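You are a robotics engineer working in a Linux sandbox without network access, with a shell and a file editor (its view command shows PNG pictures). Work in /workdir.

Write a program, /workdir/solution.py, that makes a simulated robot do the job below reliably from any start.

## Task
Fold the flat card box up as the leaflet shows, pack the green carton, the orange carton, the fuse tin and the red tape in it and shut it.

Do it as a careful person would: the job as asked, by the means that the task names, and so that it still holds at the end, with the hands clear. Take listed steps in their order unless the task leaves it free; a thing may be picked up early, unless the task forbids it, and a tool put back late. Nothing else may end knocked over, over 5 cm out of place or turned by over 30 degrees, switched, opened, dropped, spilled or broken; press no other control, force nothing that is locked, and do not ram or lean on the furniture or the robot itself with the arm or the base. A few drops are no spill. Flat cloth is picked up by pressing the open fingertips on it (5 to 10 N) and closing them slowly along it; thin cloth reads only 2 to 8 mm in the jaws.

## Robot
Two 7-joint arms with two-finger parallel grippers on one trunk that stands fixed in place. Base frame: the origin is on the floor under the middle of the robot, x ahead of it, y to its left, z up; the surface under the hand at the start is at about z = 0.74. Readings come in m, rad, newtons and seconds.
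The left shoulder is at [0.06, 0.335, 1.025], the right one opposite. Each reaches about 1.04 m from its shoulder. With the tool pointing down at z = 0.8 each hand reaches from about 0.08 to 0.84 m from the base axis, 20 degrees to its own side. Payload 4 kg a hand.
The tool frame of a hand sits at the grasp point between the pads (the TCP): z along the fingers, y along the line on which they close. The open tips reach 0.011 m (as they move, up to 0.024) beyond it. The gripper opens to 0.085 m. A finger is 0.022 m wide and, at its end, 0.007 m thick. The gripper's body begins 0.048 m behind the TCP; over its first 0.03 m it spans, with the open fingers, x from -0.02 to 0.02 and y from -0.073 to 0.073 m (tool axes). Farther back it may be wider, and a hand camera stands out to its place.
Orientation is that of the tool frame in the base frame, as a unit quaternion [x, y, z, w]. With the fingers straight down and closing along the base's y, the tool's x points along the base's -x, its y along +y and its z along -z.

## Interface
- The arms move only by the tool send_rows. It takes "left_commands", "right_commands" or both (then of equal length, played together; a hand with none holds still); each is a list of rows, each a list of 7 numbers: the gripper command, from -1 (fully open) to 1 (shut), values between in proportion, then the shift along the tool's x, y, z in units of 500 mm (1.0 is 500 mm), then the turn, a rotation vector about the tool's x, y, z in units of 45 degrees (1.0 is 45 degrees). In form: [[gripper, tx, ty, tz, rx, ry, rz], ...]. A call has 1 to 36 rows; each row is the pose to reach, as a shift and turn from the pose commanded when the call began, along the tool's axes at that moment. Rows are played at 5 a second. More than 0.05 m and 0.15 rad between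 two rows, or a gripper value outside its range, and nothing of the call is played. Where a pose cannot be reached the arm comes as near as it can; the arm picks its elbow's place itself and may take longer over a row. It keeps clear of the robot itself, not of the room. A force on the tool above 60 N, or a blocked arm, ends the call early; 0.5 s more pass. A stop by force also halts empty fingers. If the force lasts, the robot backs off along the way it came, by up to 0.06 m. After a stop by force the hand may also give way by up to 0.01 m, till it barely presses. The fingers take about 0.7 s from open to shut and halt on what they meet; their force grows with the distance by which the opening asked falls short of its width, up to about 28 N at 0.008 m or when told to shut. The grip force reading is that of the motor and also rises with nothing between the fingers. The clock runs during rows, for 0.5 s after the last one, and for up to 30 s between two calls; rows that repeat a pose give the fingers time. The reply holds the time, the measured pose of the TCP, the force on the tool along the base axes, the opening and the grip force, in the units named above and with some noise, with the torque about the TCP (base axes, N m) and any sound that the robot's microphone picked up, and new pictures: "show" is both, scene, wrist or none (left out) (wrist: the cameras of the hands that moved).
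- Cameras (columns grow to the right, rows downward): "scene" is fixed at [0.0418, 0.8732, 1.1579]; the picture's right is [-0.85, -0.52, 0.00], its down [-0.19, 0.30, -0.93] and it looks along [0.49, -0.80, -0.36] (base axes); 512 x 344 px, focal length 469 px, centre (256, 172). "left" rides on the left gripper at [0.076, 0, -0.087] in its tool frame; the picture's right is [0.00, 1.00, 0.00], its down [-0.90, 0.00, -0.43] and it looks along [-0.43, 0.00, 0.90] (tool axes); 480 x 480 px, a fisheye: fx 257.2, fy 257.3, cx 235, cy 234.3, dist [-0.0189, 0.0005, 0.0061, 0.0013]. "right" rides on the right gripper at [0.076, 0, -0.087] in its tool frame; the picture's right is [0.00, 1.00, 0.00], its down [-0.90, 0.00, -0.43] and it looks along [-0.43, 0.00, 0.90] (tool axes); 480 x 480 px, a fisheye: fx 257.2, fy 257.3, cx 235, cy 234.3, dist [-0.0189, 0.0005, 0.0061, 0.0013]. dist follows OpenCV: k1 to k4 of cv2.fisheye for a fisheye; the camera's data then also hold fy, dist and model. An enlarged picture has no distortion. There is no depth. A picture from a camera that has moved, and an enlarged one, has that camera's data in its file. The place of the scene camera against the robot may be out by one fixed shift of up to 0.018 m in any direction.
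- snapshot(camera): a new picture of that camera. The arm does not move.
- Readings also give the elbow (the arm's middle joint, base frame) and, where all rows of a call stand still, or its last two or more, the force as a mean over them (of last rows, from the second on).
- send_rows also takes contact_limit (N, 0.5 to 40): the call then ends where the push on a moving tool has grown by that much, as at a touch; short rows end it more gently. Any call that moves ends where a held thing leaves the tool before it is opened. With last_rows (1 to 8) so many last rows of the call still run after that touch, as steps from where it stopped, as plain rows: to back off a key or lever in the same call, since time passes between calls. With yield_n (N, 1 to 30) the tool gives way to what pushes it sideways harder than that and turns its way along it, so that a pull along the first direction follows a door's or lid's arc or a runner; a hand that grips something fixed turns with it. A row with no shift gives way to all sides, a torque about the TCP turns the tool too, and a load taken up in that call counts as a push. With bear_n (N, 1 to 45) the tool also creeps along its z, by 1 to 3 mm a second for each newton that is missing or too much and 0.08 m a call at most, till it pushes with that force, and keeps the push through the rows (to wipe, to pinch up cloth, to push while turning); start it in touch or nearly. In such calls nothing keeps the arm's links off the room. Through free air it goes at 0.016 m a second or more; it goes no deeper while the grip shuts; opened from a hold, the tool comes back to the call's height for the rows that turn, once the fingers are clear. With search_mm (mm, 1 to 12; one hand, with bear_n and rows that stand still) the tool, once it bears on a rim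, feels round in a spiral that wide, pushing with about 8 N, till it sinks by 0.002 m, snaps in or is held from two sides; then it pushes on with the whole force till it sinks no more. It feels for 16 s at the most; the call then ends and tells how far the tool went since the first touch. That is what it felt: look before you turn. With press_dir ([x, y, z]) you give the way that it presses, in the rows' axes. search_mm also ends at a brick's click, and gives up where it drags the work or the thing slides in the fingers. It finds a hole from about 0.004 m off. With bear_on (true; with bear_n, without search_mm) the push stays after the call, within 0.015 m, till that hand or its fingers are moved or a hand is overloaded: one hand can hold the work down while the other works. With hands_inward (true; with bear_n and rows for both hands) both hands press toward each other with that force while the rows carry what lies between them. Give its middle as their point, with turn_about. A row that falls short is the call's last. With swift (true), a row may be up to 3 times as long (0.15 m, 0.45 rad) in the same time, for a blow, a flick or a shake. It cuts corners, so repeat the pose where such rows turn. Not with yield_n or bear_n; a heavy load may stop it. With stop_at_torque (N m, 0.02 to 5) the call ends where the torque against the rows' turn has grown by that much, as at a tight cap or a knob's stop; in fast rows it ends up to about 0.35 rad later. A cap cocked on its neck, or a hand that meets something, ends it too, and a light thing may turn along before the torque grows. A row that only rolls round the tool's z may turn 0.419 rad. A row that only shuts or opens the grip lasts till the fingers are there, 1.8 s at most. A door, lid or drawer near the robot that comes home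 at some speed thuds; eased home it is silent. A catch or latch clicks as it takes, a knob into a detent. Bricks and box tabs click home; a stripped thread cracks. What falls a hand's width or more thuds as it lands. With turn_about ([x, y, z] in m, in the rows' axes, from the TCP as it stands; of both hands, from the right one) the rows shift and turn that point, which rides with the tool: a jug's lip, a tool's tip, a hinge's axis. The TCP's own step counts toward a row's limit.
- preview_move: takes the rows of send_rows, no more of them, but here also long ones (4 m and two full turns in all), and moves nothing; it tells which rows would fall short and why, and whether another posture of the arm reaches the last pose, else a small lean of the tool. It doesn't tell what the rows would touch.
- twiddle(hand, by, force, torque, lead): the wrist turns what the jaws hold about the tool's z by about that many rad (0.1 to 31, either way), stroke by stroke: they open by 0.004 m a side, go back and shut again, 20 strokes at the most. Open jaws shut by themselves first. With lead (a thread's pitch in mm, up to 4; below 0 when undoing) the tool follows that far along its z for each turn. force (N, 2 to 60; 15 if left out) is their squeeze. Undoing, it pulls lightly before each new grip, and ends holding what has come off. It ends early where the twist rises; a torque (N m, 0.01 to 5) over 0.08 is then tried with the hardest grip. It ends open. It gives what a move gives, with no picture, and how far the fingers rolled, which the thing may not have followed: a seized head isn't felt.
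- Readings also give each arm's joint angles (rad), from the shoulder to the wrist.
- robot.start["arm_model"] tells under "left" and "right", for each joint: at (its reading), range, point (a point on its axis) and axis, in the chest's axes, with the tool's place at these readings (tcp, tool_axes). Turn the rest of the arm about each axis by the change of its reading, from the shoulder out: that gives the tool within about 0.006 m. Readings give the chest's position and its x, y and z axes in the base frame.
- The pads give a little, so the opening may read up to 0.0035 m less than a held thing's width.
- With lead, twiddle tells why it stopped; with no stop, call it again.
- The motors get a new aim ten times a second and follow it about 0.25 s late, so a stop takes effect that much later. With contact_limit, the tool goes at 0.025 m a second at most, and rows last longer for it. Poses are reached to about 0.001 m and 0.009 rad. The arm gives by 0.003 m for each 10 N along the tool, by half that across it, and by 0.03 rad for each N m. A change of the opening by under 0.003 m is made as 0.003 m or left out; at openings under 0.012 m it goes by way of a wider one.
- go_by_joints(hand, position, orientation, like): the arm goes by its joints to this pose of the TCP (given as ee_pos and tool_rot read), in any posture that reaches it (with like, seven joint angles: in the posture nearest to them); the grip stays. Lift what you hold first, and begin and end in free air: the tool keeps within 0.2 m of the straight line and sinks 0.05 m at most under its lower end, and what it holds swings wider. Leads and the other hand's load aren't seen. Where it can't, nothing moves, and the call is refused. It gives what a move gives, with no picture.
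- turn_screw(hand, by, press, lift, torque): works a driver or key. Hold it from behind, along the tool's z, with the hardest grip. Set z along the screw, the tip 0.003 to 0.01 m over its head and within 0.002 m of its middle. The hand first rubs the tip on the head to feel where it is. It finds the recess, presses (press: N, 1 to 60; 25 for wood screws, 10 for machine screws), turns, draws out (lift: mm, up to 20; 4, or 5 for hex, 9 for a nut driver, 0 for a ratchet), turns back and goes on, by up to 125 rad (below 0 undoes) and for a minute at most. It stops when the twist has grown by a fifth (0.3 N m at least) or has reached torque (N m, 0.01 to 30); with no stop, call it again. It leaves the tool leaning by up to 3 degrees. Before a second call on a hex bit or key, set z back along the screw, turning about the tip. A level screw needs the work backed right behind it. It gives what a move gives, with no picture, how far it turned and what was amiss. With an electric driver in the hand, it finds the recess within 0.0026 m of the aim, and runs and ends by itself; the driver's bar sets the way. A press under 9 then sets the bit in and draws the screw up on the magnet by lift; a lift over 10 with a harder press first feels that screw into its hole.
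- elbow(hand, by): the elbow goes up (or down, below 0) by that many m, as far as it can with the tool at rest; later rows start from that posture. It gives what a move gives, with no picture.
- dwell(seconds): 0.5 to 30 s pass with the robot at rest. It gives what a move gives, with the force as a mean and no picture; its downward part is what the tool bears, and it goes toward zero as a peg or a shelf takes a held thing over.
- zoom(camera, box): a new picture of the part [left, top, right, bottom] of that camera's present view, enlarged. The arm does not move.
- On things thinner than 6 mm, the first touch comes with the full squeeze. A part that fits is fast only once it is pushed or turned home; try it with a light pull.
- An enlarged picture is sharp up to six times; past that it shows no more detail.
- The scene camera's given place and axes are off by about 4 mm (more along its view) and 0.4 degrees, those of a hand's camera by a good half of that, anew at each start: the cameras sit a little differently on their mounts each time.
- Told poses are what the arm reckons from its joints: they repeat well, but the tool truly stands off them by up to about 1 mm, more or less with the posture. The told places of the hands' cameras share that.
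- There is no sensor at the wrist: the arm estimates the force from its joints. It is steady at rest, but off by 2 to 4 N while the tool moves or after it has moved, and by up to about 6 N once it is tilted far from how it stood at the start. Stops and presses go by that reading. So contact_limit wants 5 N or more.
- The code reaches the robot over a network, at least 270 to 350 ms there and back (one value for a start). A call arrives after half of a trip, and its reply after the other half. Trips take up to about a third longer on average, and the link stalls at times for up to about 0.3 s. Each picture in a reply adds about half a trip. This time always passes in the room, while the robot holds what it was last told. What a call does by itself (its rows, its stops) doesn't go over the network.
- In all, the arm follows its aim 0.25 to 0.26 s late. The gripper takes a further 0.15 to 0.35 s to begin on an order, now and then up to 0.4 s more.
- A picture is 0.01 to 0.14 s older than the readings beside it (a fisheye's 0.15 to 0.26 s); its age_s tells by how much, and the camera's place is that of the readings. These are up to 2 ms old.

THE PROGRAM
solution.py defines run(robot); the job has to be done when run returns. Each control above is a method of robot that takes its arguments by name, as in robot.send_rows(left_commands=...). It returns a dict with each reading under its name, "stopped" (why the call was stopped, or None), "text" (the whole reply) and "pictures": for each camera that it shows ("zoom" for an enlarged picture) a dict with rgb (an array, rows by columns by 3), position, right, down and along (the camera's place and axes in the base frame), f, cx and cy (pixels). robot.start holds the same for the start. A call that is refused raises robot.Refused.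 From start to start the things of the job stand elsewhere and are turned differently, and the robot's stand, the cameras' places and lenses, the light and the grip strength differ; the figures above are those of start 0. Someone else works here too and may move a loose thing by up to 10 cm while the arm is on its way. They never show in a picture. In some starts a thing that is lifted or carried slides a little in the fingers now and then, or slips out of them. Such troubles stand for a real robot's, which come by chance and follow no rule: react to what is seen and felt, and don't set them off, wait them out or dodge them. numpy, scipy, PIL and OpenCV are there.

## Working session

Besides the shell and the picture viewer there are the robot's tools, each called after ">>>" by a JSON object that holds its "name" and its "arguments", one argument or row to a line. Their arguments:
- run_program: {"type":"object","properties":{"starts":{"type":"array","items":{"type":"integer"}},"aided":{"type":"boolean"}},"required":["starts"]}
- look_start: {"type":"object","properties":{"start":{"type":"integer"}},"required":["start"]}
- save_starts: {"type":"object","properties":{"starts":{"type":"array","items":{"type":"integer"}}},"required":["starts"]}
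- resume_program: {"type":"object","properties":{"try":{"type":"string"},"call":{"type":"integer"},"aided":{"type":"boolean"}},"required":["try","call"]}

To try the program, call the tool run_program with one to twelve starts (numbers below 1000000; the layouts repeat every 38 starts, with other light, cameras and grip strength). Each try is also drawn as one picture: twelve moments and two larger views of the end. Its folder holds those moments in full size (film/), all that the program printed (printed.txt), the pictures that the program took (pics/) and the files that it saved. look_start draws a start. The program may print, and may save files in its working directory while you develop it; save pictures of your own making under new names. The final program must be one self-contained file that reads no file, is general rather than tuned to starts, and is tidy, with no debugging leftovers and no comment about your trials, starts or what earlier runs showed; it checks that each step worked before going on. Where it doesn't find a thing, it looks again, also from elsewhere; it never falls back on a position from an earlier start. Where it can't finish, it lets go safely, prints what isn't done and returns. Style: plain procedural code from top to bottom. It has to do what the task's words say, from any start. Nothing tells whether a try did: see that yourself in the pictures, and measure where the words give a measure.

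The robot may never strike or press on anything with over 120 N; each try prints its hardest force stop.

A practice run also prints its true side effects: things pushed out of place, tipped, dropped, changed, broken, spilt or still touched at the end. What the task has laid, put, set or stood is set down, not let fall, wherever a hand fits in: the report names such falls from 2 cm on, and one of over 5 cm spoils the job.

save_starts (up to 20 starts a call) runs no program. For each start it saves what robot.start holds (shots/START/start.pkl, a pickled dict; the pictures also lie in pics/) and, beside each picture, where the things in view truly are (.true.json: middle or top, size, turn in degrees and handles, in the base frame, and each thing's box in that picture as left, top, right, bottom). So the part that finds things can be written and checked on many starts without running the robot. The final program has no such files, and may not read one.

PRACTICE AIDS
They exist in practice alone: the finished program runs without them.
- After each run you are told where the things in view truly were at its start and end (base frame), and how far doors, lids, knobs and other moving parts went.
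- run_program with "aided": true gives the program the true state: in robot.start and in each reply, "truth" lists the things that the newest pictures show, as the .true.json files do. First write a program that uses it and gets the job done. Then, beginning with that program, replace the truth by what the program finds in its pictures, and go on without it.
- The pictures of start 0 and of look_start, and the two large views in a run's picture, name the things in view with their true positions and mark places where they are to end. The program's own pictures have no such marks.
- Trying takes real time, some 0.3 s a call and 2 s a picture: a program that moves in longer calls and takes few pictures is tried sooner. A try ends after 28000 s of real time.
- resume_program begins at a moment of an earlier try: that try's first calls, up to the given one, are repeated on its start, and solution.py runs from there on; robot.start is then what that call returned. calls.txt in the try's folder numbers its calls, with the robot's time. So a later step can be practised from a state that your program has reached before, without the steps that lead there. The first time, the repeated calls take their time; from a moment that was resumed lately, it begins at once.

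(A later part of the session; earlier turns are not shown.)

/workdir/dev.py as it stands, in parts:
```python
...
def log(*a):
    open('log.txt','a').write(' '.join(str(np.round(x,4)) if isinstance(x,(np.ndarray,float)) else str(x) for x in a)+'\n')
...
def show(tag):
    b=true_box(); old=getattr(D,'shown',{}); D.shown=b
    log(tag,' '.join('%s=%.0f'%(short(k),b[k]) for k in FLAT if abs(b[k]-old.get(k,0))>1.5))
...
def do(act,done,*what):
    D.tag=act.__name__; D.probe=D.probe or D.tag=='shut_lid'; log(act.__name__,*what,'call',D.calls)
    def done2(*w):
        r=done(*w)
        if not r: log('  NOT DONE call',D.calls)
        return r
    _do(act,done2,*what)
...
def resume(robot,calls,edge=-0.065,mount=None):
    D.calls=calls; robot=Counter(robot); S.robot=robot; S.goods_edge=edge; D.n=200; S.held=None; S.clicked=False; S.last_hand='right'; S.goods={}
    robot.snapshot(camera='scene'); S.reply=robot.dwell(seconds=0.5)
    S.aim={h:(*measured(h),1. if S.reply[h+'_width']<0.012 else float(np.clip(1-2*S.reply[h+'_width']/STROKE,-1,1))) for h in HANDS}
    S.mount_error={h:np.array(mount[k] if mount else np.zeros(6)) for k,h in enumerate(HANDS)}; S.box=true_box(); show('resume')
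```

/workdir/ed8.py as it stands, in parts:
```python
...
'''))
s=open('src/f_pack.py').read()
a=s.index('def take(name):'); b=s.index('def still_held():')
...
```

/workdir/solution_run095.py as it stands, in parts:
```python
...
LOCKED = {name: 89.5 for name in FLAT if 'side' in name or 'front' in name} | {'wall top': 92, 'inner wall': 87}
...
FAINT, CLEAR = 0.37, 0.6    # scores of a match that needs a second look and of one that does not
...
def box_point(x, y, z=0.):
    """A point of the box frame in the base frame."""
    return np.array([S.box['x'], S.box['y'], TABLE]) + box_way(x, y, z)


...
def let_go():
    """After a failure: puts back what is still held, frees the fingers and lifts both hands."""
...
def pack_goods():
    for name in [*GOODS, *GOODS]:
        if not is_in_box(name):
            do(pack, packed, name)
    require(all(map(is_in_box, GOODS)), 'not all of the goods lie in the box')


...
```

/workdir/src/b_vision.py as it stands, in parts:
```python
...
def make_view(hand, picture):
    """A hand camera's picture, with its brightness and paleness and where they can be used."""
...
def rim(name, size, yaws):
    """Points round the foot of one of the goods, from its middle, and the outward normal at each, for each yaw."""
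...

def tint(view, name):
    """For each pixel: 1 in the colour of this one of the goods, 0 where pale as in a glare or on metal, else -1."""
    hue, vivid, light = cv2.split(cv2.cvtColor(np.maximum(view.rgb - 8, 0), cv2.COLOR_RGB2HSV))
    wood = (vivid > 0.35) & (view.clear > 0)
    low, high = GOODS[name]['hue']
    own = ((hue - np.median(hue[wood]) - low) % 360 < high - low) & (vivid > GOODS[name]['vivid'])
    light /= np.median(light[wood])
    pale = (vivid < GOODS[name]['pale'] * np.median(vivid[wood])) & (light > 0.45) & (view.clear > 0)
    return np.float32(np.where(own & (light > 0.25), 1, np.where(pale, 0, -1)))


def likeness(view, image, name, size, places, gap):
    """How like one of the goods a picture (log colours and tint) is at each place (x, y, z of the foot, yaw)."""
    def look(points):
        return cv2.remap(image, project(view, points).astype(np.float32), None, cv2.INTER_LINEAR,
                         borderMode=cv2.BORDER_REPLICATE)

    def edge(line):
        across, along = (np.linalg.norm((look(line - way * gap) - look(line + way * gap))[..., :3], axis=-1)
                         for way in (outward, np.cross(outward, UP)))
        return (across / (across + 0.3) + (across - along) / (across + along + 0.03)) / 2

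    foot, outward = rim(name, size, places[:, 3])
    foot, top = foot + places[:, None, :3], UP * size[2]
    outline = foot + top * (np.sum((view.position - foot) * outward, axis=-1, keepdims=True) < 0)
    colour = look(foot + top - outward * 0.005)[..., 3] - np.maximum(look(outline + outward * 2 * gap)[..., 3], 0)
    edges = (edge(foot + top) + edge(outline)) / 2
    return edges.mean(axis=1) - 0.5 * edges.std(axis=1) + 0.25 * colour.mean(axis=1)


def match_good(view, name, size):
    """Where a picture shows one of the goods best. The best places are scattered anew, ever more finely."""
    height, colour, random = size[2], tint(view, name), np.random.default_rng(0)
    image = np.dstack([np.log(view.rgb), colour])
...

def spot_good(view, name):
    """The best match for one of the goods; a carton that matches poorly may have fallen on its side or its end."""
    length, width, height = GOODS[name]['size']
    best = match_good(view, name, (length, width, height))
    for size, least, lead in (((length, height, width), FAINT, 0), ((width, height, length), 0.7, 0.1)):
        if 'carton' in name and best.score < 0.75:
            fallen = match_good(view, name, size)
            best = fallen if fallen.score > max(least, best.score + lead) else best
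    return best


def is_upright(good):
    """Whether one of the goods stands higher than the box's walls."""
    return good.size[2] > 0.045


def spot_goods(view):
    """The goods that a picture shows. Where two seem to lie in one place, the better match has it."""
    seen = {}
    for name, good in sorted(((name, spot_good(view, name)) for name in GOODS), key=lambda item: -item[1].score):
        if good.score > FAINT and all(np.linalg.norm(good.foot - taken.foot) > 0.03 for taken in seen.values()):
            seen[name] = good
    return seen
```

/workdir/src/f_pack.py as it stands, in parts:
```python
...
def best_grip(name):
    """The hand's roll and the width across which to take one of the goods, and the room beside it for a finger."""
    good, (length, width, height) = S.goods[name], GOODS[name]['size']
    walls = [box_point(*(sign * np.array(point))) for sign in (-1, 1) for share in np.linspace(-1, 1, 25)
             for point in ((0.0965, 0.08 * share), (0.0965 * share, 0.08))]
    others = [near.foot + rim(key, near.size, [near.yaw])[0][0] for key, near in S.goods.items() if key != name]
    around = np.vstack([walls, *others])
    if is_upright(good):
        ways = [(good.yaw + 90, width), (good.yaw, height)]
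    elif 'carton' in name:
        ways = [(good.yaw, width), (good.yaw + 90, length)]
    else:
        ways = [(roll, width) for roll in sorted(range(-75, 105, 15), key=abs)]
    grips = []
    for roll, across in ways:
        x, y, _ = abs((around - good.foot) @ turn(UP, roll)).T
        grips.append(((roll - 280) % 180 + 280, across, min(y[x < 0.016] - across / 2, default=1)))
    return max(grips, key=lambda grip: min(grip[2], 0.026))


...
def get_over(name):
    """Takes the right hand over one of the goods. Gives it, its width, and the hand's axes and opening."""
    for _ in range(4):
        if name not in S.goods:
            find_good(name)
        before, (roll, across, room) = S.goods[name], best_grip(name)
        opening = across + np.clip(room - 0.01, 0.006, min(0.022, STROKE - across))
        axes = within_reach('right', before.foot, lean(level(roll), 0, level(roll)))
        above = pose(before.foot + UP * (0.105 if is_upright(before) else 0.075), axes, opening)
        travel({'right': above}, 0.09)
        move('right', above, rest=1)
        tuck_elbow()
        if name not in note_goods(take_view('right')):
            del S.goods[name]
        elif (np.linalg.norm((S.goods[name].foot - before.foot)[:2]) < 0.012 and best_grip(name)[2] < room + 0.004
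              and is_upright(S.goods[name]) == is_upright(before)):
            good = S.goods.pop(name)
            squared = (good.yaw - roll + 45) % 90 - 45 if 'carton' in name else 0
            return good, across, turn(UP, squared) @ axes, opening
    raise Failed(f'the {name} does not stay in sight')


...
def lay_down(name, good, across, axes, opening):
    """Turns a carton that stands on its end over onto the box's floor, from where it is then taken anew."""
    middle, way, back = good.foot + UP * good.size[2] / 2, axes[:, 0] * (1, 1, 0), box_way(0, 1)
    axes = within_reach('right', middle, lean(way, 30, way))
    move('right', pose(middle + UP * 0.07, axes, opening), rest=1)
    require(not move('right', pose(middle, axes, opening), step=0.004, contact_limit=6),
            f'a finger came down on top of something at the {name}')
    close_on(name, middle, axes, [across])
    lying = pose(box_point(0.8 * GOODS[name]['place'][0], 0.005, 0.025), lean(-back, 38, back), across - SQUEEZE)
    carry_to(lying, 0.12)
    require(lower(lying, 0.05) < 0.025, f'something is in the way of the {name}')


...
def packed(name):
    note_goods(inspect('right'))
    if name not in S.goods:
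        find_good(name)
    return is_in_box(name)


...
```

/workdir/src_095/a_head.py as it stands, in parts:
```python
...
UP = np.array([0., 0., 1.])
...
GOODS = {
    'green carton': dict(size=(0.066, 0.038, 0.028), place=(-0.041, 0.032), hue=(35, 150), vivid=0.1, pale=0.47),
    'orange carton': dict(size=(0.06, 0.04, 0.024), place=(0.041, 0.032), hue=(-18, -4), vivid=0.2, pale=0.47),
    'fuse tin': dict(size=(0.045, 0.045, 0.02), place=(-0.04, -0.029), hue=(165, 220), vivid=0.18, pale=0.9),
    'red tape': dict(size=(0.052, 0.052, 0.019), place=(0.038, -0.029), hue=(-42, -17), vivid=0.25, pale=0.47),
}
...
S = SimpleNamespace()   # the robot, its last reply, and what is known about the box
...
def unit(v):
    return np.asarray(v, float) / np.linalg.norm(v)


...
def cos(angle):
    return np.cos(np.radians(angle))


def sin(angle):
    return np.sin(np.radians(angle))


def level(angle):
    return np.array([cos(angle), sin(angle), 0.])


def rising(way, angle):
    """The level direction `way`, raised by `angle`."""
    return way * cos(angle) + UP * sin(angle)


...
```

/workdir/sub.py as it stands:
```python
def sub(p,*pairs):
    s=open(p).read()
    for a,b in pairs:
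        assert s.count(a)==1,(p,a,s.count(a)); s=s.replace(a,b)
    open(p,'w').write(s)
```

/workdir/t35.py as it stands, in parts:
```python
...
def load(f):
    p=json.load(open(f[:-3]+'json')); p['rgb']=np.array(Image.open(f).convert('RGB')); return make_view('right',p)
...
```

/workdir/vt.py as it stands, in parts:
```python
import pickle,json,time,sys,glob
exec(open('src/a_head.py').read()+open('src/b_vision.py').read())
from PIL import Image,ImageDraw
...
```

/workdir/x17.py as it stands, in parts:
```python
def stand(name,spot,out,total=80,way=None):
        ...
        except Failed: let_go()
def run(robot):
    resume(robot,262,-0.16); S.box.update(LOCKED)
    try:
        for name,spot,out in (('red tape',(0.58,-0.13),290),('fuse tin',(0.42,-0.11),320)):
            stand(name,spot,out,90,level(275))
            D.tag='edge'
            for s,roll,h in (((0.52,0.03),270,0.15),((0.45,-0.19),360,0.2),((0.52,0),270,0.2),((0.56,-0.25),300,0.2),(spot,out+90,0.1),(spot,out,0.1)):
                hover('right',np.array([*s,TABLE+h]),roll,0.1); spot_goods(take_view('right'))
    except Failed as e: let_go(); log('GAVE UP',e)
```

>>> {"name": "resume_program", "arguments": {
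  "try": "095_start7865",
  "call": 262,
  "aided": true
}}

```text
start 7865: the program ran to its end; ended at 780 s after 60 calls; force stops 0; side effects: none; picture: runs/098_start7865/film.png
truly, at the start (base frame, m): flat card box middle [0.478, 0.135, 0.741], turned -9.0 degrees; green carton middle [0.36, -0.237, 0.765], turned 95.0 degrees; flat card box inside top [0.478, 0.137, 0.743], turned -9.0 degrees; orange carton middle [0.443, -0.231, 0.763], turned 95.0 degrees; fuse tin middle [0.369, -0.354, 0.761], turned 5.0 degrees; red tape middle [0.452, -0.347, 0.76], turned 5.0 degrees; flat card box right side middle [0.596, 0.117, 0.741], turned to 0.0 degrees (shut 90.0, open 0.0); flat card box front wall middle [0.462, 0.032, 0.741], turned to -0.0 degrees (shut 90.0, open 0.0); flat card box right front ear middle [0.579, 0.012, 0.741], turned to -0.0 degrees (shut 90.0, open 0.0); flat card box wall top middle [0.458, 0.007, 0.741], turned to -0.0 degrees (shut 90.0, open 0.0); small goods board middle [0.406, -0.296, 0.745], turned 5.0 degrees; flat card box right back ear middle [0.611, 0.22, 0.741], turned to 0.0 degrees (shut 90.0, open 0.0); flat card box back wall middle [0.494, 0.238, 0.741], turned to -0.0 degrees (shut 90.0, open 0.0); flat card box inner wall middle [0.454, -0.019, 0.741], turned to 0.0 degrees (shut 90.0, open 0.0); flat card box left side middle [0.36, 0.153, 0.741], turned to 0.0 degrees (shut 90.0, open 0.0); flat card box left front ear middle [0.344, 0.048, 0.741], turned to -0.0 degrees (shut 90.0, open 0.0)
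truly, at the end (base frame, m): flat card box middle [0.514, 0.031, 0.741], turned 0.0 degrees; green carton middle [0.36, -0.237, 0.765], turned 95.0 degrees; flat card box inside top [0.514, 0.033, 0.743], turned 0.0 degrees; orange carton middle [0.443, -0.231, 0.763], turned 95.0 degrees; fuse tin middle [0.419, -0.107, 0.763], turned 50.0 degrees; red tape middle [0.582, -0.128, 0.766], turned 20.0 degrees; flat card box lid flap middle [0.512, 0.284, 0.862], turned to 54.4 degrees (shut 90.0, open 0.0); flat card box wall top middle [0.515, -0.047, 0.786], turned to 92.6 degrees (shut 90.0, open 0.0); flat card box left side middle [0.418, 0.03, 0.764], turned to 89.5 degrees (shut 90.0, open 0.0); flat card box front wall middle [0.515, -0.051, 0.764], turned to 89.4 degrees (shut 90.0, open 0.0); flat card box inner wall middle [0.515, -0.044, 0.764], turned to 86.5 degrees (shut 90.0, open 0.0); flat card box left lid wing middle [0.424, 0.21, 0.82], turned to 99.6 degrees (shut 90.0, open 0.0); flat card box lid middle [0.513, 0.217, 0.804], turned to -0.1 degrees (shut 90.0, open 0.0); flat card box left back ear middle [0.442, 0.107, 0.764], turned to 94.4 degrees (shut 90.0, open 0.0); small goods board middle [0.406, -0.296, 0.745], turned 5.0 degrees; flat card box right lid wing middle [0.602, 0.211, 0.82], turned to 98.9 degrees (shut 90.0, open 0.0)
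truly, parts that move: flat card box right side turns from 90 (shut) to 0 (open) degrees: 0 at the start, 0 to 89.5 on the way, 89.5 at the end; flat card box front wall turns from 90 (shut) to 0 (open) degrees: -0 at the start, -0 to 89.4 on the way, 89.4 at the end; flat card box right front ear turns from 90 (shut) to 0 (open) degrees: -0 at the start, -0 to -0 on the way, -0 at the end; flat card box wall top turns from 90 (shut) to 0 (open) degrees: -0 at the start, -0 to 92.6 on the way, 92.6 at the end; flat card box right back ear turns from 90 (shut) to 0 (open) degrees: 0 at the start, 0 to 93.6 on the way, 93.6 at the end; flat card box back wall turns from 90 (shut) to 0 (open) degrees: -0 at the start, -0 to 31.2 on the way, 31.2 at the end; flat card box inner wall turns from 90 (shut) to 0 (open) degrees: 0 at the start, 0 to 86.5 on the way, 86.5 at the end; flat card box left side turns from 90 (shut) to 0 (open) degrees: 0 at the start, 0 to 89.5 on the way, 89.5 at the end
```

```bash
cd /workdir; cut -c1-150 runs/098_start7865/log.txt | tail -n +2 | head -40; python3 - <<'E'
import pickle,glob
from PIL import Image
L=[pickle.load(open(f,'rb')) for f in sorted(glob.glob('runs/098_start7865/look*.pkl'))]
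L=[l for l in L if l['tag']=='edge'][-6:]
M=Image.new('RGB',(1440,960))
for k,l in enumerate(L): M.paste(Image.fromarray(l['pic']['rgb']),(480*(k%3),480*(k//3)))
M.save('m.png')
E
```

```text
  goods201 R0.97(3,2,-3) O0.92(3,3,-1;0) G0.86(2,2,-3;0) F0.85(-1,-2,-11)
  goods202 R0.99(1,2,-5) O0.89(1,4,-5;-0) F0.86(-5,2,-10)
   took 0.052 w51.9 f19 roll 275
   touch -0.2 F -0.6 w51.9 f19
STOOD red tape [0.582, -0.128, 0.766] 90 [0.737, 0.795]
  goods203 R-tilt90
  goods204 O0.91(2,3,-2;-0) F0.86(-1,-2,-11) G0.82(2,2,-4;-0) R-tilt90
  goods205 R0.49(3,-3,3) R-tilt90
  goods206 O0.92(5,-2,-0;0) F0.86(-3,-4,-11) G0.84(0,-1,-7;-1) R0.59(5,-1,10) R-tilt90
  goods207 O0.87(2,4,-2;-0) G0.79(-1,2,-5;0) F0.59(-8,-0,-11) R-tilt90
  goods208 O0.95(3,-2,-3;-0) G0.86(5,-2,-2;1) F0.76(-3,-7,-11) R-tilt90
  goods209 O0.98(3,5,-6;-1) F0.87(-1,2,-9) G0.85(1,3,-4;0) R-tilt90
   took 0.045 w45.3 f18 roll 275
   touch -0.8 F 0.4 w45.3 f18
STOOD fuse tin [0.419, -0.107, 0.763] 87 [0.737, 0.788]
  goods210 F-tilt87 R-tilt90
  goods211 O0.91(3,3,-1;-0) G0.84(1,2,-4;-0) F0.39(6,-2,15) F-tilt87 R-tilt90
  goods212 R0.50(4,-2,5) F-tilt87 R-tilt90
  goods213 O0.94(4,-0,-2;-1) G0.85(3,-2,-4;-0) R0.59(5,5,3) F0.52(-0,3,5) F-tilt87 R-tilt90
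  goods214 O0.92(-1,3,-3;-1) G0.82(-1,2,-3;-0) F-tilt87 R-tilt90
  goods215 O0.98(4,-1,-6;-0) G0.87(3,-1,-4;-0) F-tilt87 R-tilt90
```

View /workdir/m.png

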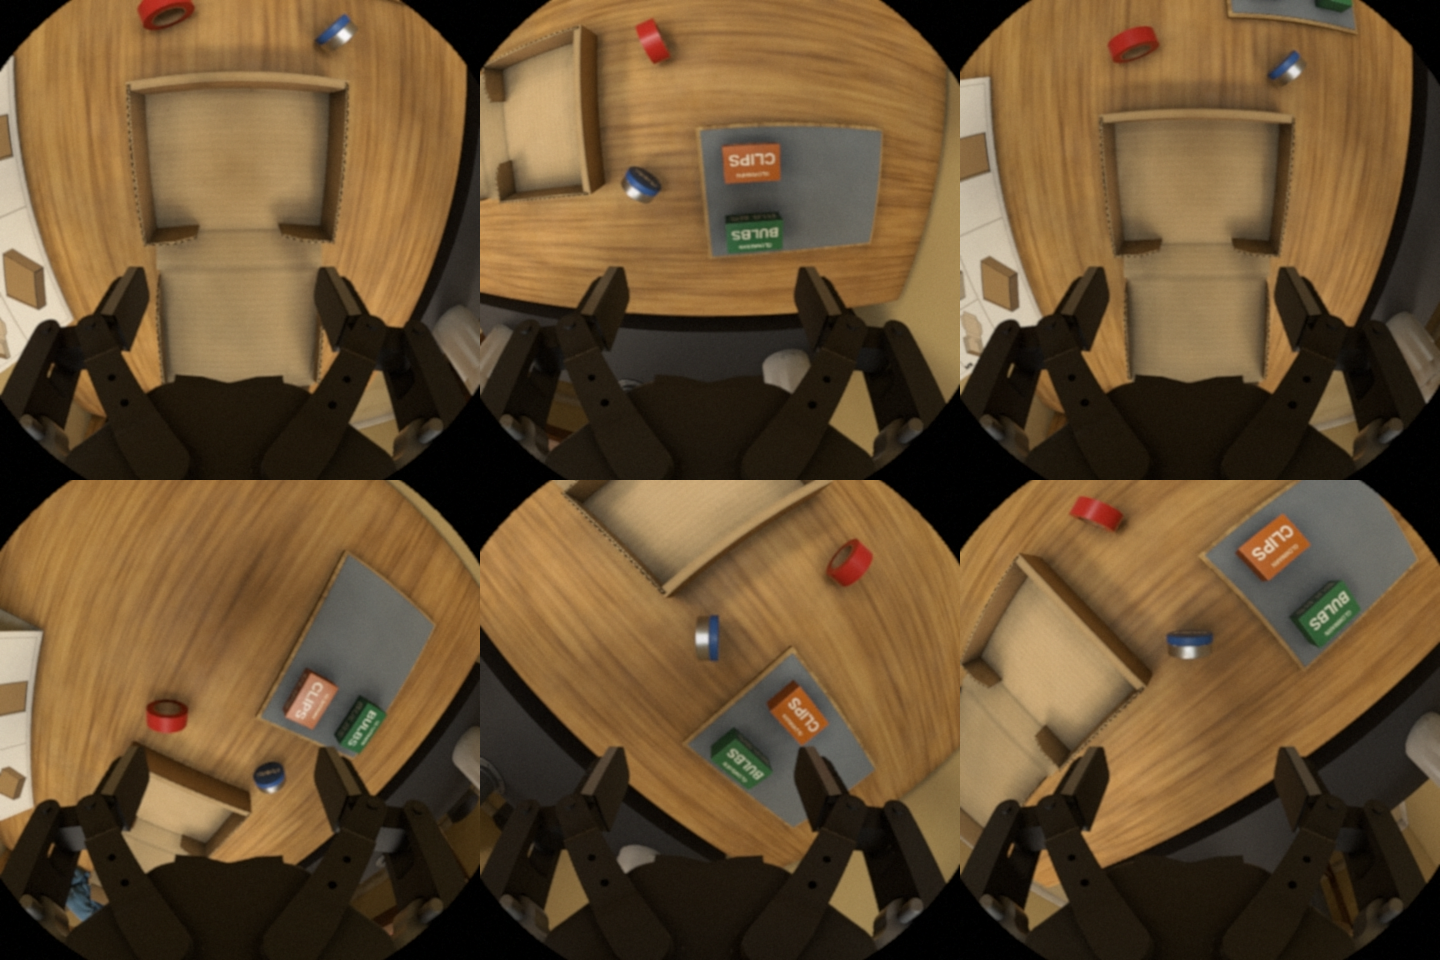

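```bash
cd /workdir; cp -r src src_098; cat > ed9.py <<'E'
from sub import sub
sub('src/b_vision.py',('''np.cross(outward, UP)))
        return (across''','''np.cross(outward, axis)))
        return (across'''),
('''    foot, outward = rim(name, size, places[:, 3])
    foot, top = foot + places[:, None, :3], UP * size[2]
''','''    foot, outward = rim(name, size, places[:, 3])
    axis, top = UP, UP * size[2]
    if size[0] == size[2]:
        # A round thing on its edge: its far face takes the place of the foot.
        axis = outward[:, 6:7] * np.sign(np.sum((view.position - places[:, None, :3]) * outward[:, 6:7], axis=-1,
                                                keepdims=True))
        outward = outward[:, :1] * outward[0, :, None] @ outward[0, 0][:, None] + UP * (outward[0] @ outward[0, 6])[:, None]
        top = axis * size[1]
        foot = (outward + UP) * size[2] / 2 - top / 2
    foot = foot + places[:, None, :3]
'''))
E
cat > /tmp/new_like.py <<'E'
def faces(view, name, size, places):
    """Points round the far face of one of the goods at each place, their outward normals, and the way to its near face."""
E
python3 - <<'E'
from sub import sub
sub('src/b_vision.py',('''def likeness(view, image, name, size, places, gap):''','''def far_face(eye, name, size, places):
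    """Points round the far face of one of the goods at each place, their normals, and the step to the near face."""
    foot, outward = rim(name, size, places[:, 3])
    step = UP * size[2]
    if size[0] == size[2]:      # a round thing on its edge
        along, angles = level(places[:, 3])[:, None], np.arange(0, 360, 15)[:, None]
        axis = np.cross(along, UP)
        step = axis * size[1] * np.sign(np.sum((eye - places[:, None, :3]) * axis, axis=-1, keepdims=True))
        outward = rising(along, angles)
        foot = ((outward + UP) * size[2] - step) / 2
    return foot + places[:, None, :3], outward, step


def likeness(view, image, name, size, places, gap):'''),
('''np.cross(outward, UP)))
        return (across''','''np.cross(outward, top) / np.linalg.norm(top, axis=-1, keepdims=True)))
        return (across'''),
('''    foot, outward = rim(name, size, places[:, 3])
    foot, top = foot + places[:, None, :3], UP * size[2]
''','''    foot, outward, top = far_face(view.position, name, size, places)
'''))
sub('src/a_head.py',("    return np.array([cos(angle), sin(angle), 0.])","    return np.stack([cos(angle), sin(angle), np.zeros(np.shape(angle))], axis=-1)"))
E
cat > t37.py <<'E'
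from vt import *
for f in sorted(glob.glob('runs/098_start7865/look*.pkl')):
    l=pickle.load(open(f,'rb'))
    if l['tag']!='edge': continue
    S.mount_error=l['mount']; v=make_view('right',l['pic']); o=[]
    for k in ('red tape','fuse tin'):
        a,w,h=GOODS[k]['size']; t=l['T'][k]; g0=match_good(v,k,(a,w,h)); g=match_good(v,k,(w,h,a))
        o.append('%s tilt%2d flat %.2f edge %.2f %s yaw %.0f'%(k[0],t['tilt'],g0.score,g.score,np.round((g.foot-(*t['centre'][:2],0.74))*1e3).astype(int),(g.yaw-t['yaw']+90)%180-90))
    print(f[-7:-4],*o,sep=' | ')
E
python3 t37.py
```

```text
203 | r tilt90 flat 0.31 edge 0.57 [ 2 -1  0] yaw -1 | f tilt 0 flat 0.17 edge 0.17 [217 435  12] yaw -39
204 | r tilt90 flat 0.22 edge 0.33 [ 0 10  9] yaw -23 | f tilt 0 flat 0.86 edge 0.61 [2 3 0] yaw -38
205 | r tilt90 flat 0.49 edge 0.63 [ 3 -2  0] yaw -1 | f tilt 0 flat 0.16 edge 0.22 [ 85 437  12] yaw 9
206 | r tilt90 flat 0.59 edge 0.70 [ 3 -3  0] yaw 1 | f tilt 0 flat 0.86 edge 0.57 [ 3 -2  0] yaw 83
207 | r tilt90 flat 0.18 edge 0.24 [ 5 -3  0] yaw -19 | f tilt 0 flat 0.59 edge 0.50 [-8  0  0] yaw -60
208 | r tilt90 flat 0.30 edge 0.33 [ 3  4 12] yaw -9 | f tilt 0 flat 0.76 edge 0.46 [6 3 0] yaw -62
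209 | r tilt90 flat 0.32 edge 0.34 [-224 -100    0] yaw 61 | f tilt 0 flat 0.87 edge 0.51 [ 8  2 10] yaw 85
210 | r tilt90 flat 0.32 edge 0.57 [ 2 -1  0] yaw -1 | f tilt87 flat 0.18 edge 0.22 [ 13 -12   3] yaw -14
211 | r tilt90 flat 0.19 edge 0.32 [ 0 11  8] yaw -22 | f tilt87 flat 0.39 edge 0.38 [2 2 0] yaw 0
212 | r tilt90 flat 0.50 edge 0.61 [ 3 -1  0] yaw -0 | f tilt87 flat 0.18 edge 0.34 [ 3  4 12] yaw 6
213 | r tilt90 flat 0.59 edge 0.65 [ 4 -3  0] yaw 1 | f tilt87 flat 0.52 edge 0.54 [ 5 -3  0] yaw -1
214 | r tilt90 flat 0.27 edge 0.58 [-2  3  0] yaw -1 | f tilt87 flat 0.33 edge 0.30 [ -67 -120   12] yaw -73
215 | r tilt90 flat 0.16 edge 0.36 [ 1 -9 10] yaw 20 | f tilt87 flat 0.30 edge 0.39 [-1  5  8] yaw -4
```

```bash
cd /workdir; cp src_098/b_vision.py src/b_vision.py; python3 - <<'E'
from sub import sub
sub('src/b_vision.py',('''def tint(view, name):''','''def wheel_outline(eye, size, places):
    """The outline that an eye sees of a round thing on its edge at each place: points, normals and tangents."""
    middle, axis = places[:, None, :3] + UP * size[2] / 2, level(places[:, 3:] + 90)
    sight = unit(middle - eye)
    wide = unit(np.cross(sight, axis))
    deep = np.cross(wide, sight)
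    angles = np.r_[-72:73:18, 90, 90, 90, 108:253:18, 270, 270, 270][:, None]
    depths = np.r_[[1] * 9, 0.6, 0, -0.6, [-1] * 9, -0.6, 0, 0.6][:, None]
    facing = abs(np.sum(sight * axis, axis=-1, keepdims=True))
    points = middle + axis * depths * size[1] / 2 + (deep * facing * cos(angles) + wide * sin(angles)) * size[2] / 2
    outward = unit(deep * cos(angles) + wide * (facing + 0.01) * sin(angles))
    return points, outward, np.cross(outward, sight)


def tint(view, name):'''),
('''                         for way in (outward, np.cross(outward, UP)))''','''                         for way in (outward, tangent))'''),
('''    foot, outward = rim(name, size, places[:, 3])
    foot, top = foot + places[:, None, :3], UP * size[2]
    outline = foot + top * (np.sum((view.position - foot) * outward, axis=-1, keepdims=True) < 0)
    colour = look(foot + top - outward * 0.005)[..., 3] - np.maximum(look(outline + outward * 2 * gap)[..., 3], 0)
    edges = (edge(foot + top) + edge(outline)) / 2
''','''    if size[0] == size[2]:
        outline, outward, tangent = wheel_outline(view.position, size, places)
        face = outline
    else:
        foot, outward = rim(name, size, places[:, 3])
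        foot, top, tangent = foot + places[:, None, :3], UP * size[2], np.cross(outward, UP)
        face, outline = foot + top, foot + top * (np.sum((view.position - foot) * outward, axis=-1, keepdims=True) < 0)
    colour = look(face - outward * 0.005)[..., 3] - np.maximum(look(outline + outward * 2 * gap)[..., 3], 0)
    edges = (edge(face) + edge(outline)) / 2
'''))
sub('src/a_head.py',("    return np.asarray(v, float) / np.linalg.norm(v)","    return v / np.linalg.norm(v, axis=-1, keepdims=True)"))
E
python3 t37.py
```

```text
203 | r tilt90 flat 0.31 edge 0.45 [ 2 -1  0] yaw -8 | f tilt 0 flat 0.17 edge 0.22 [208 461   1] yaw 15
204 | r tilt90 flat 0.22 edge 0.75 [1 3 0] yaw 0 | f tilt 0 flat 0.86 edge 0.77 [3 2 0] yaw -36
205 | r tilt90 flat 0.49 edge 0.85 [ 2 -4  0] yaw -2 | f tilt 0 flat 0.16 edge 0.20 [108 310  12] yaw -3
206 | r tilt90 flat 0.59 edge 0.81 [ 3 -2  0] yaw 1 | f tilt 0 flat 0.86 edge 0.75 [ 4 -1  0] yaw -75
207 | r tilt90 flat 0.18 edge 0.74 [2 3 0] yaw 1 | f tilt 0 flat 0.59 edge 0.44 [ 5 13  0] yaw 68
208 | r tilt90 flat 0.30 edge 0.82 [ 2 -1  0] yaw 1 | f tilt 0 flat 0.76 edge 0.59 [7 2 0] yaw -55
209 | r tilt90 flat 0.32 edge 0.45 [-214 -104    0] yaw 66 | f tilt 0 flat 0.87 edge 0.70 [3 1 3] yaw -88
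210 | r tilt90 flat 0.32 edge 0.42 [1 1 4] yaw 3 | f tilt87 flat 0.18 edge 0.46 [ 8  6 10] yaw 2
211 | r tilt90 flat 0.19 edge 0.78 [1 3 0] yaw -0 | f tilt87 flat 0.39 edge 0.53 [2 3 0] yaw 1
212 | r tilt90 flat 0.50 edge 0.84 [ 3 -3  0] yaw -1 | f tilt87 flat 0.18 edge 0.51 [ 8  3 11] yaw -2
213 | r tilt90 flat 0.59 edge 0.81 [ 3 -2  0] yaw -1 | f tilt87 flat 0.52 edge 0.51 [ 5 -2  0] yaw 3
214 | r tilt90 flat 0.27 edge 0.83 [-1  2  0] yaw -0 | f tilt87 flat 0.33 edge 0.54 [-2  4  0] yaw 1
215 | r tilt90 flat 0.16 edge 0.76 [3 0 0] yaw -0 | f tilt87 flat 0.30 edge 0.43 [3 1 0] yaw 1
```

```bash
cd /workdir; python3 - <<'E'
from sub import sub
s=open('src/b_vision.py').read(); a=s.index('def spot_good(view'); b=s.index('def spot_goods(')
s=s[:a]+'''def spot_good(view, name):
    """The best match for one of the goods. One that matches poorly may have fallen on its side or stand upright."""
    length, width, height = GOODS[name]['size']
    best = match_good(view, name, (length, width, height))
    fallen = [((length, height, width), 0)] if 'carton' in name else []
    for size, lead in (*fallen, ((width, height, length), 0.1)):
        if best.score < 0.75:
            match = match_good(view, name, size)
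            best = match if match.score > best.score + lead else best
    return best


def is_upright(good):
    """Whether one of the goods stands on its end or its edge, too tall for the box."""
    return good.size[2] > 0.042


'''+s[b:]
open('src/b_vision.py','w').write(s)
sub('src/f_pack.py',
("""    if is_upright(good):
        ways = [(good.yaw + 90, width), (good.yaw, height)]
""","""    if is_upright(good):
        ways = [(good.yaw + 90, width), (good.yaw, height)] if 'carton' in name else [(good.yaw + 90, width)]
"""),
("% 90 - 45 if 'carton' in name else 0","% 90 - 45 if good.size[0] != good.size[1] else 0"),
('''"""Turns a carton that stands on its end over onto the box's floor, from where it is then taken anew."""
''','''"""Turns one of the goods that stands upright over onto the box's floor, from where it can be taken anew."""
    x, y = GOODS[name]['place']
'''),
("box_point(0.8 * GOODS[name]['place'][0], 0.005, 0.025)","box_point(0.85 * x, min(y, 0.005), 0.022)"))
E
cat > t38.py <<'E'
from vt import *
import re
from multiprocessing import Pool
F=[]
for d in sorted(sum((glob.glob('runs/%s_start*'%r) for r in ('094','084','080','067','068','045','055','098')),[])):
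    try: F+=['%s/look%03d.pkl'%(d,int(n)) for n in sorted(set(re.findall(r'goods(\d+) ',open(d+'/log.txt').read())))]
    except FileNotFoundError: pass
def one(f):
    try: l=pickle.load(open(f,'rb'))
    except FileNotFoundError: return []
    if 'mount' not in l: return []
    S.mount_error=l['mount']; v=make_view(l['hand'],l['pic']); o=[]
    for k,g in spot_goods(v).items():
        t=l['T'].get(k)
        if t: o.append((bool(is_upright(g)),round(float(g.score),2),k[0],int(np.hypot(*(g.foot[:2]-t['centre'][:2]))*1e3),round(t['tilt']),f[5:],l['tag']))
    return o
if __name__=='__main__':
    print(len(F))
    with Pool(2) as P: r=sum(P.map(one,F),[])
    pickle.dump(r,open('t38.pkl','wb'))
    up=[x for x in r if x[0] and not x[5].startswith('098')]
    print(len(r),len(up),'near',sum(x[3]<25 for x in up)); print(*[x[1:] for x in sorted(up)[::-1][:16]],sep='\n'); print('near:',*[x[1:] for x in sorted(up)[::-1] if x[3]<25][:12],sep='\n')
    print('098:',[x[1:4] for x in r if x[0] and x[5].startswith('098')])
E
time python3 t38.py
```

```text
770
1951 64 near 0
(0.65, 'o', 66, 0, '045_start17/look111.pkl', 'pack')
(0.61, 'o', 67, 0, '045_start17/look132.pkl', 'pack')
(0.6, 'o', 67, 0, '045_start17/look116.pkl', 'pack')
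(0.6, 'o', 65, 0, '045_start17/look058.pkl', 'pack')
(0.6, 'g', 48, 0, '045_start17/look069.pkl', 'pack')
(0.59, 'g', 62, 0, '045_start17/look084.pkl', 'pack')
(0.59, 'g', 59, 0, '045_start17/look074.pkl', 'pack')
(0.59, 'g', 57, 0, '045_start17/look116.pkl', 'pack')
(0.59, 'g', 56, 0, '045_start17/look111.pkl', 'pack')
(0.59, 'g', 52, 0, '045_start17/look079.pkl', 'pack')
(0.59, 'g', 48, 0, '045_start17/look090.pkl', 'pack')
(0.58, 'g', 65, 0, '045_start17/look048.pkl', 'pack')
(0.58, 'g', 58, 0, '045_start17/look100.pkl', 'pack')
(0.58, 'g', 58, 0, '045_start17/look063.pkl', 'pack')
(0.58, 'g', 49, 0, '045_start17/look126.pkl', 'pack')
(0.57, 'o', 78, 0, '045_start17/look100.pkl', 'pack')
near:
098: [(0.45, 'r', 1), (0.75, 'r', 3), (0.85, 'r', 4), (0.81, 'r', 3), (0.74, 'r', 3), (0.82, 'r', 2), (0.46, 'f', 9), (0.42, 'r', 1), (0.78, 'r', 3), (0.53, 'f', 3), (0.84, 'r', 4), (0.51, 'f', 8), (0.81, 'r', 3), (0.83, 'r', 2), (0.54, 'f', 4), (0.76, 'r', 3), (0.43, 'f', 2)]
real	7m47.298s
user	14m56.388s
sys	0m16.093s
```

```bash
cd /workdir; python3 - <<'E'
import pickle
r=pickle.load(open('t38.pkl','rb'))
up=[x for x in r if x[0] and not x[5].startswith('098')]
print('cartons',[(x[1:4],x[5][:-4]) for x in sorted(up)[::-1] if x[2] in 'go' and not x[5].startswith('045_start17')][:10])
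print('discs',[(x[1:4],x[5][:-4]) for x in sorted(up)[::-1] if x[2] in 'fr'][:14])
print('false lying',[(x[1:4],x[5][:-4]) for x in sorted(r)[::-1] if not x[0] and x[3]>25 and not x[5].startswith('098')][:8])
E
```

```text
cartons [((0.57, 'g', 542), '067_start17/look033'), ((0.53, 'o', 104), '094_start35/look042'), ((0.48, 'g', 71), '068_start12/look025'), ((0.47, 'o', 59), '067_start12/look095'), ((0.46, 'g', 414), '067_start17/look046'), ((0.46, 'g', 144), '045_start33/look038'), ((0.45, 'g', 522), '068_start12/look036'), ((0.45, 'g', 58), '067_start12/look020'), ((0.44, 'g', 321), '067_start12/look021'), ((0.42, 'g', 353), '068_start12/look021')]
discs [((0.45, 'r', 368), '094_start29/look041'), ((0.41, 'f', 506), '094_start29/look008'), ((0.41, 'f', 505), '045_start29/look008'), ((0.41, 'f', 258), '080_start198/look008'), ((0.4, 'f', 377), '084_start770/look008'), ((0.4, 'f', 377), '080_start770/look008'), ((0.4, 'f', 349), '084_start2110/look008'), ((0.4, 'f', 311), '094_start6162/look008'), ((0.4, 'f', 299), '080_start2003/look008'), ((0.4, 'f', 232), '080_start2110/look008'), ((0.39, 'f', 365), '094_start6162/look049'), ((0.39, 'f', 349), '094_start2110/look008'), ((0.39, 'f', 187), '045_start11/look042'), ((0.38, 'f', 403), '080_start2912/look008')]
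false lying [((1.03, 'g', 565), '067_start17/look041'), ((1.02, 'g', 566), '067_start17/look037'), ((1.02, 'g', 565), '067_start17/look039'), ((1.01, 'g', 566), '067_start17/look043'), ((0.99, 'r', 61), '067_start17/look037'), ((0.98, 'r', 60), '067_start17/look049'), ((0.98, 'o', 488), '068_start12/look037'), ((0.98, 'o', 487), '068_start12/look035')]
```

```bash
cd /workdir; python3 - <<'E'
from sub import sub
sub('src/b_vision.py',('''    fallen = [((length, height, width), 0)] if 'carton' in name else []
    for size, lead in (*fallen, ((width, height, length), 0.1)):
        if best.score < 0.75:
            match = match_good(view, name, size)
            best = match if match.score > best.score + lead else best
    return best
''','''    if best.score < 0.75 and 'carton' in name:
        best = max(best, match_good(view, name, (length, height, width)), key=lambda good: good.score)
    if best.score < 0.75:
        upright = match_good(view, name, (width, height, length))
        if upright.score > max(best.score + 0.1, 0.7 if 'carton' in name else FAINT):
            return upright
    return best
'''))
s=open('x17.py').read(); s=s[:s.index('def run(')]+'''def run(robot):
    resume(robot,262,-0.16); S.box.update(LOCKED)
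    try:
        stand('green carton',(0.40,-0.085),300,85); packed('green carton'); do(pack,packed,'green carton')
        do(pack,packed,'orange carton')
        for name,spot,out in (('fuse tin',(0.45,-0.12),320),('red tape',(0.58,-0.13),290)):
            stand(name,spot,out,90,level(275)); packed(name); do(pack,packed,name); S.robot.snapshot(camera='scene')
        pack_goods(); do(shut_lid,lid_shut); show('end')
    except Failed as e: let_go(); log('GAVE UP',e)
'''
open('x18.py','w').write(s)
E
./mk.sh dev.py x18.py
```

```text
1601 solution.py
```

>>> {"name": "resume_program", "arguments": {
  "try": "095_start7865",
  "call": 262,
  "aided": true
}}

```text
start 7865: the program ran to its end; ended at 2171 s after 596 calls; force stops 0; side effects: none; picture: runs/099_start7865/film.png
truly, at the start (base frame, m): flat card box middle [0.478, 0.135, 0.741], turned -9.0 degrees; green carton middle [0.36, -0.237, 0.765], turned 95.0 degrees; flat card box inside top [0.478, 0.137, 0.743], turned -9.0 degrees; orange carton middle [0.443, -0.231, 0.763], turned 95.0 degrees; fuse tin middle [0.369, -0.354, 0.761], turned 5.0 degrees; red tape middle [0.452, -0.347, 0.76], turned 5.0 degrees; flat card box right side middle [0.596, 0.117, 0.741], turned to 0.0 degrees (shut 90.0, open 0.0); flat card box front wall middle [0.462, 0.032, 0.741], turned to -0.0 degrees (shut 90.0, open 0.0); flat card box right front ear middle [0.579, 0.012, 0.741], turned to -0.0 degrees (shut 90.0, open 0.0); flat card box wall top middle [0.458, 0.007, 0.741], turned to -0.0 degrees (shut 90.0, open 0.0); small goods board middle [0.406, -0.296, 0.745], turned 5.0 degrees; flat card box right back ear middle [0.611, 0.22, 0.741], turned to 0.0 degrees (shut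 90.0, open 0.0); flat card box back wall middle [0.494, 0.238, 0.741], turned to -0.0 degrees (shut 90.0, open 0.0); flat card box inner wall middle [0.454, -0.019, 0.741], turned to 0.0 degrees (shut 90.0, open 0.0); flat card box left side middle [0.36, 0.153, 0.741], turned to 0.0 degrees (shut 90.0, open 0.0); flat card box left front ear middle [0.344, 0.048, 0.741], turned to -0.0 degrees (shut 90.0, open 0.0)
truly, at the end (base frame, m): flat card box middle [0.515, 0.031, 0.741], turned 0.0 degrees; green carton middle [0.475, 0.064, 0.757], turned 0.0 degrees; flat card box inside top [0.514, 0.033, 0.743], turned 0.0 degrees; orange carton middle [0.557, 0.064, 0.755], turned 0.0 degrees; fuse tin middle [0.45, -0.117, 0.763], turned 50.0 degrees; red tape middle [0.452, -0.347, 0.76], turned 5.0 degrees; flat card box lid flap middle [0.512, 0.284, 0.862], turned to 54.4 degrees (shut 90.0, open 0.0); flat card box wall top middle [0.515, -0.047, 0.786], turned to 92.6 degrees (shut 90.0, open 0.0); flat card box right side middle [0.611, 0.032, 0.764], turned to 89.5 degrees (shut 90.0, open 0.0); flat card box inner wall middle [0.515, -0.044, 0.764], turned to 86.5 degrees (shut 90.0, open 0.0); flat card box front wall middle [0.515, -0.051, 0.764], turned to 89.4 degrees (shut 90.0, open 0.0); flat card box right back ear middle [0.585, 0.108, 0.764], turned to 93.6 degrees (shut 90.0, open 0.0); flat card box left lid wing middle [0.424, 0.21, 0.82], turned to 99.6 degrees (shut 90.0, open 0.0); flat card box left side middle [0.418, 0.03, 0.764], turned to 89.5 degrees (shut 90.0, open 0.0); flat card box back wall middle [0.514, 0.132, 0.753], turned to 31.2 degrees (shut 90.0, open 0.0); flat card box left back ear middle [0.443, 0.107, 0.764],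 turned to 94.4 degrees (shut 90.0, open 0.0)
truly, parts that move: flat card box right side turns from 90 (shut) to 0 (open) degrees: 0 at the start, 0 to 89.5 on the way, 89.5 at the end; flat card box front wall turns from 90 (shut) to 0 (open) degrees: -0 at the start, -0 to 89.4 on the way, 89.4 at the end; flat card box right front ear turns from 90 (shut) to 0 (open) degrees: -0 at the start, -0 to 89.6 on the way, 89.6 at the end; flat card box wall top turns from 90 (shut) to 0 (open) degrees: -0 at the start, -0 to 92.6 on the way, 92.6 at the end; flat card box right back ear turns from 90 (shut) to 0 (open) degrees: 0 at the start, 0 to 93.6 on the way, 93.6 at the end; flat card box back wall turns from 90 (shut) to 0 (open) degrees: -0 at the start, -0 to 31.2 on the way, 31.2 at the end; flat card box inner wall turns from 90 (shut) to 0 (open) degrees: 0 at the start, 0 to 86.5 on the way, 86.5 at the end; flat card box left side turns from 90 (shut) to 0 (open) degrees: 0 at the start, 0 to 89.5 on the way, 89.5 at the end
```

```bash
cd /workdir; cut -c1-130 runs/099_start7865/log.txt | tail -n +2 | grep -v "^   \." | head -100
```

```text
  goods201 R0.97(3,2,-3) O0.92(3,3,-1;0) G0.86(2,2,-3;0) F0.85(-1,-2,-11)
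  goods202 O0.98(-1,1,-7;-1) G0.91(-3,1,-4;-1) F0.88(-3,-4,-9)
     elbow -0.395 [-1.236, 2.78]
     elbow -0.3959 [-1.236, 2.824]
     elbow -0.441 [-1.234, 2.967]
     elbow -0.4459 [-1.236, 2.941]
   took 0.038 w37.5 f10 roll 94
     elbow -0.406 [-1.236, 2.662]
  FAILED the thing slipped out of the fingers call 275
  goods203 R0.97(3,2,-4) O0.90(2,3,-2;0) F0.85(-0,-1,-10) G0.83(2,3,-4;-0)
     tuck (0.154, -0.2671) -> 0.307 -0.249
  goods204 O0.96(-1,2,-5;-1) G0.90(-3,1,-7;-1) F0.87(-2,-5,-9)
  goods205 O0.98(-1,2,-5;-1) G0.93(-3,2,-5;-1) F0.88(-2,-3,-8)
     elbow -0.4761 [-1.229, 2.527]
     elbow -0.478 [-1.229, 2.524]
     > the right upper arm leant on something, up to 13 N
     elbow -0.4679 [-1.227, 2.599]
     > the right upper arm leant on something, up to 71 N | hardest press of base, trunk or arm so far: 70 N
  FAILED stopped in row 3 (right hand): the arm was blocked (upper arm on something outside); the commanded pose is now the measur
     elbow -0.4681 [-1.227, 2.705]
     > the right upper arm leant on something, up to 74 N | hardest press of base, trunk or arm so far: 72 N | stopped in row 3 (r
     elbow -0.4681 [-1.229, 2.705]
     > hardest press of base, trunk or arm so far: 72 N
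     elbow -0.4178 [-1.229, 2.461]
     > hardest press of base, trunk or arm so far: 72 N
     elbow -0.4178 [-1.229, 2.461]
     > hardest press of base, trunk or arm so far: 72 N
     elbow -0.4079 [-1.229, 2.414]
     > hardest press of base, trunk or arm so far: 72 N
     > hardest press of base, trunk or arm so far: 72 N
  goods206 R0.97(3,-0,-7) O0.93(3,3,-1;0) F0.85(-1,-2,-11) G0.83(3,3,-3;-0)
     > hardest press of base, trunk or arm so far: 72 N
     > hardest press of base, trunk or arm so far: 72 N
     tuck (-0.017, -0.2859) -> 0.342 -0.245
  goods207 O0.97(-1,1,-6;-1) G0.92(-3,2,-5;-1) F0.88(-3,-3,-8)
     > hardest press of base, trunk or arm so far: 72 N
     > hardest press of base, trunk or arm so far: 72 N
  goods208 O0.97(-1,2,-5;-0) G0.91(-3,2,-5;-1) F0.88(-3,-3,-8) R0.38(-1,55,-11)U
     elbow -0.48 [-1.229, 2.464]
     > the right upper arm leant on something, up to 45 N | hardest press of base, trunk or arm so far: 72 N
  FAILED stopped in row 2 (right hand): the arm was blocked (upper arm on something outside); the commanded pose is now the measur
     elbow -0.4679 [-1.229, 2.515]
     > the right upper arm leant on something, up to 84 N | hardest press of base, trunk or arm so far: 83 N | stopped in row 2 (r
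     elbow -0.4679 [-1.229, 2.515]
     > hardest press of base, trunk or arm so far: 83 N
     elbow -0.438 [-1.229, 2.4]
     > hardest press of base, trunk or arm so far: 83 N
     elbow -0.438 [-1.229, 2.402]
     > hardest press of base, trunk or arm so far: 83 N
     elbow -0.4269 [-1.229, 2.363]
     > hardest press of base, trunk or arm so far: 83 N
     > hardest press of base, trunk or arm so far: 83 N
  look209 r 0.83/0.19 e(2.4,-2.1,0.1) (0.514,0.031,0)  
  goods209
     > hardest press of base, trunk or arm so far: 83 N
  goods210 R0.97(3,2,-4) O0.92(3,3,-1;-1) F0.85(-1,-2,-11) G0.81(0,3,-6;0)
pack green carton call 315
     > hardest press of base, trunk or arm so far: 83 N
     > hardest press of base, trunk or arm so far: 83 N
  goods211 O0.96(-1,1,-5;0) G0.93(-3,2,-5;-1) F0.90(-3,-4,-9)
     > hardest press of base, trunk or arm so far: 83 N
     > hardest press of base, trunk or arm so far: 83 N
  goods212 O0.98(-1,1,-5;-1) G0.91(-3,2,-5;-1) F0.88(-2,-4,-9)
     > hardest press of base, trunk or arm so far: 83 N
     > hardest press of base, trunk or arm so far: 83 N
   touch 4.8 F 0.8 w60.3 f0
     > hardest press of base, trunk or arm so far: 83 N
   took 0.038 w37.5 f10 roll 80
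     > hardest press of base, trunk or arm so far: 83 N
     > hardest press of base, trunk or arm so far: 83 N
  look213 r 0.79/0.26 e(0.8,4.0,-0.1) (0.514,0.031,0)  
     > hardest press of base, trunk or arm so far: 83 N
     > hardest press of base, trunk or arm so far: 83 N
   touch 0.4 F -0.9 w37.5 f10
     > hardest press of base, trunk or arm so far: 83 N
     > hardest press of base, trunk or arm so far: 83 N
     > hardest press of base, trunk or arm so far: 83 N
     > hardest press of base, trunk or arm so far: 83 N
  look214 r 0.79/0.20 e(2.7,-1.9,-0.3) (0.514,0.031,0)  
  goods214 G0.88(2,-3,-3;1)
pack orange carton call 334
     > hardest press of base, trunk or arm so far: 83 N
     > hardest press of base, trunk or arm so far: 83 N
     tuck (0.234, -0.252) -> 0.909 -0.1401
  goods215 R0.99(-2,1,-3) O0.98(-2,1,-5;-1)
     > hardest press of base, trunk or arm so far: 83 N
     > hardest press of base, trunk or arm so far: 83 N
   touch 4.9 F 1.1 w62.1 f0
     > hardest press of base, trunk or arm so far: 83 N
   took 0.04 w39.6 f11 roll 94
     > hardest press of base, trunk or arm so far: 83 N
     > hardest press of base, trunk or arm so far: 83 N
  look216 r 0.76/0.28 e(2.0,3.6,0.4) (0.514,0.031,0)  
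     > hardest press of base, trunk or arm so far: 83 N
     > hardest press of base, trunk or arm so far: 83 N
   touch 0.8 F -0.5 w39.6 f11
     > hardest press of base, trunk or arm so far: 83 N
     > hardest press of base, trunk or arm so far: 83 N
     > hardest press of base, trunk or arm so far: 83 N
     > hardest press of base, trunk or arm so far: 83 N
```

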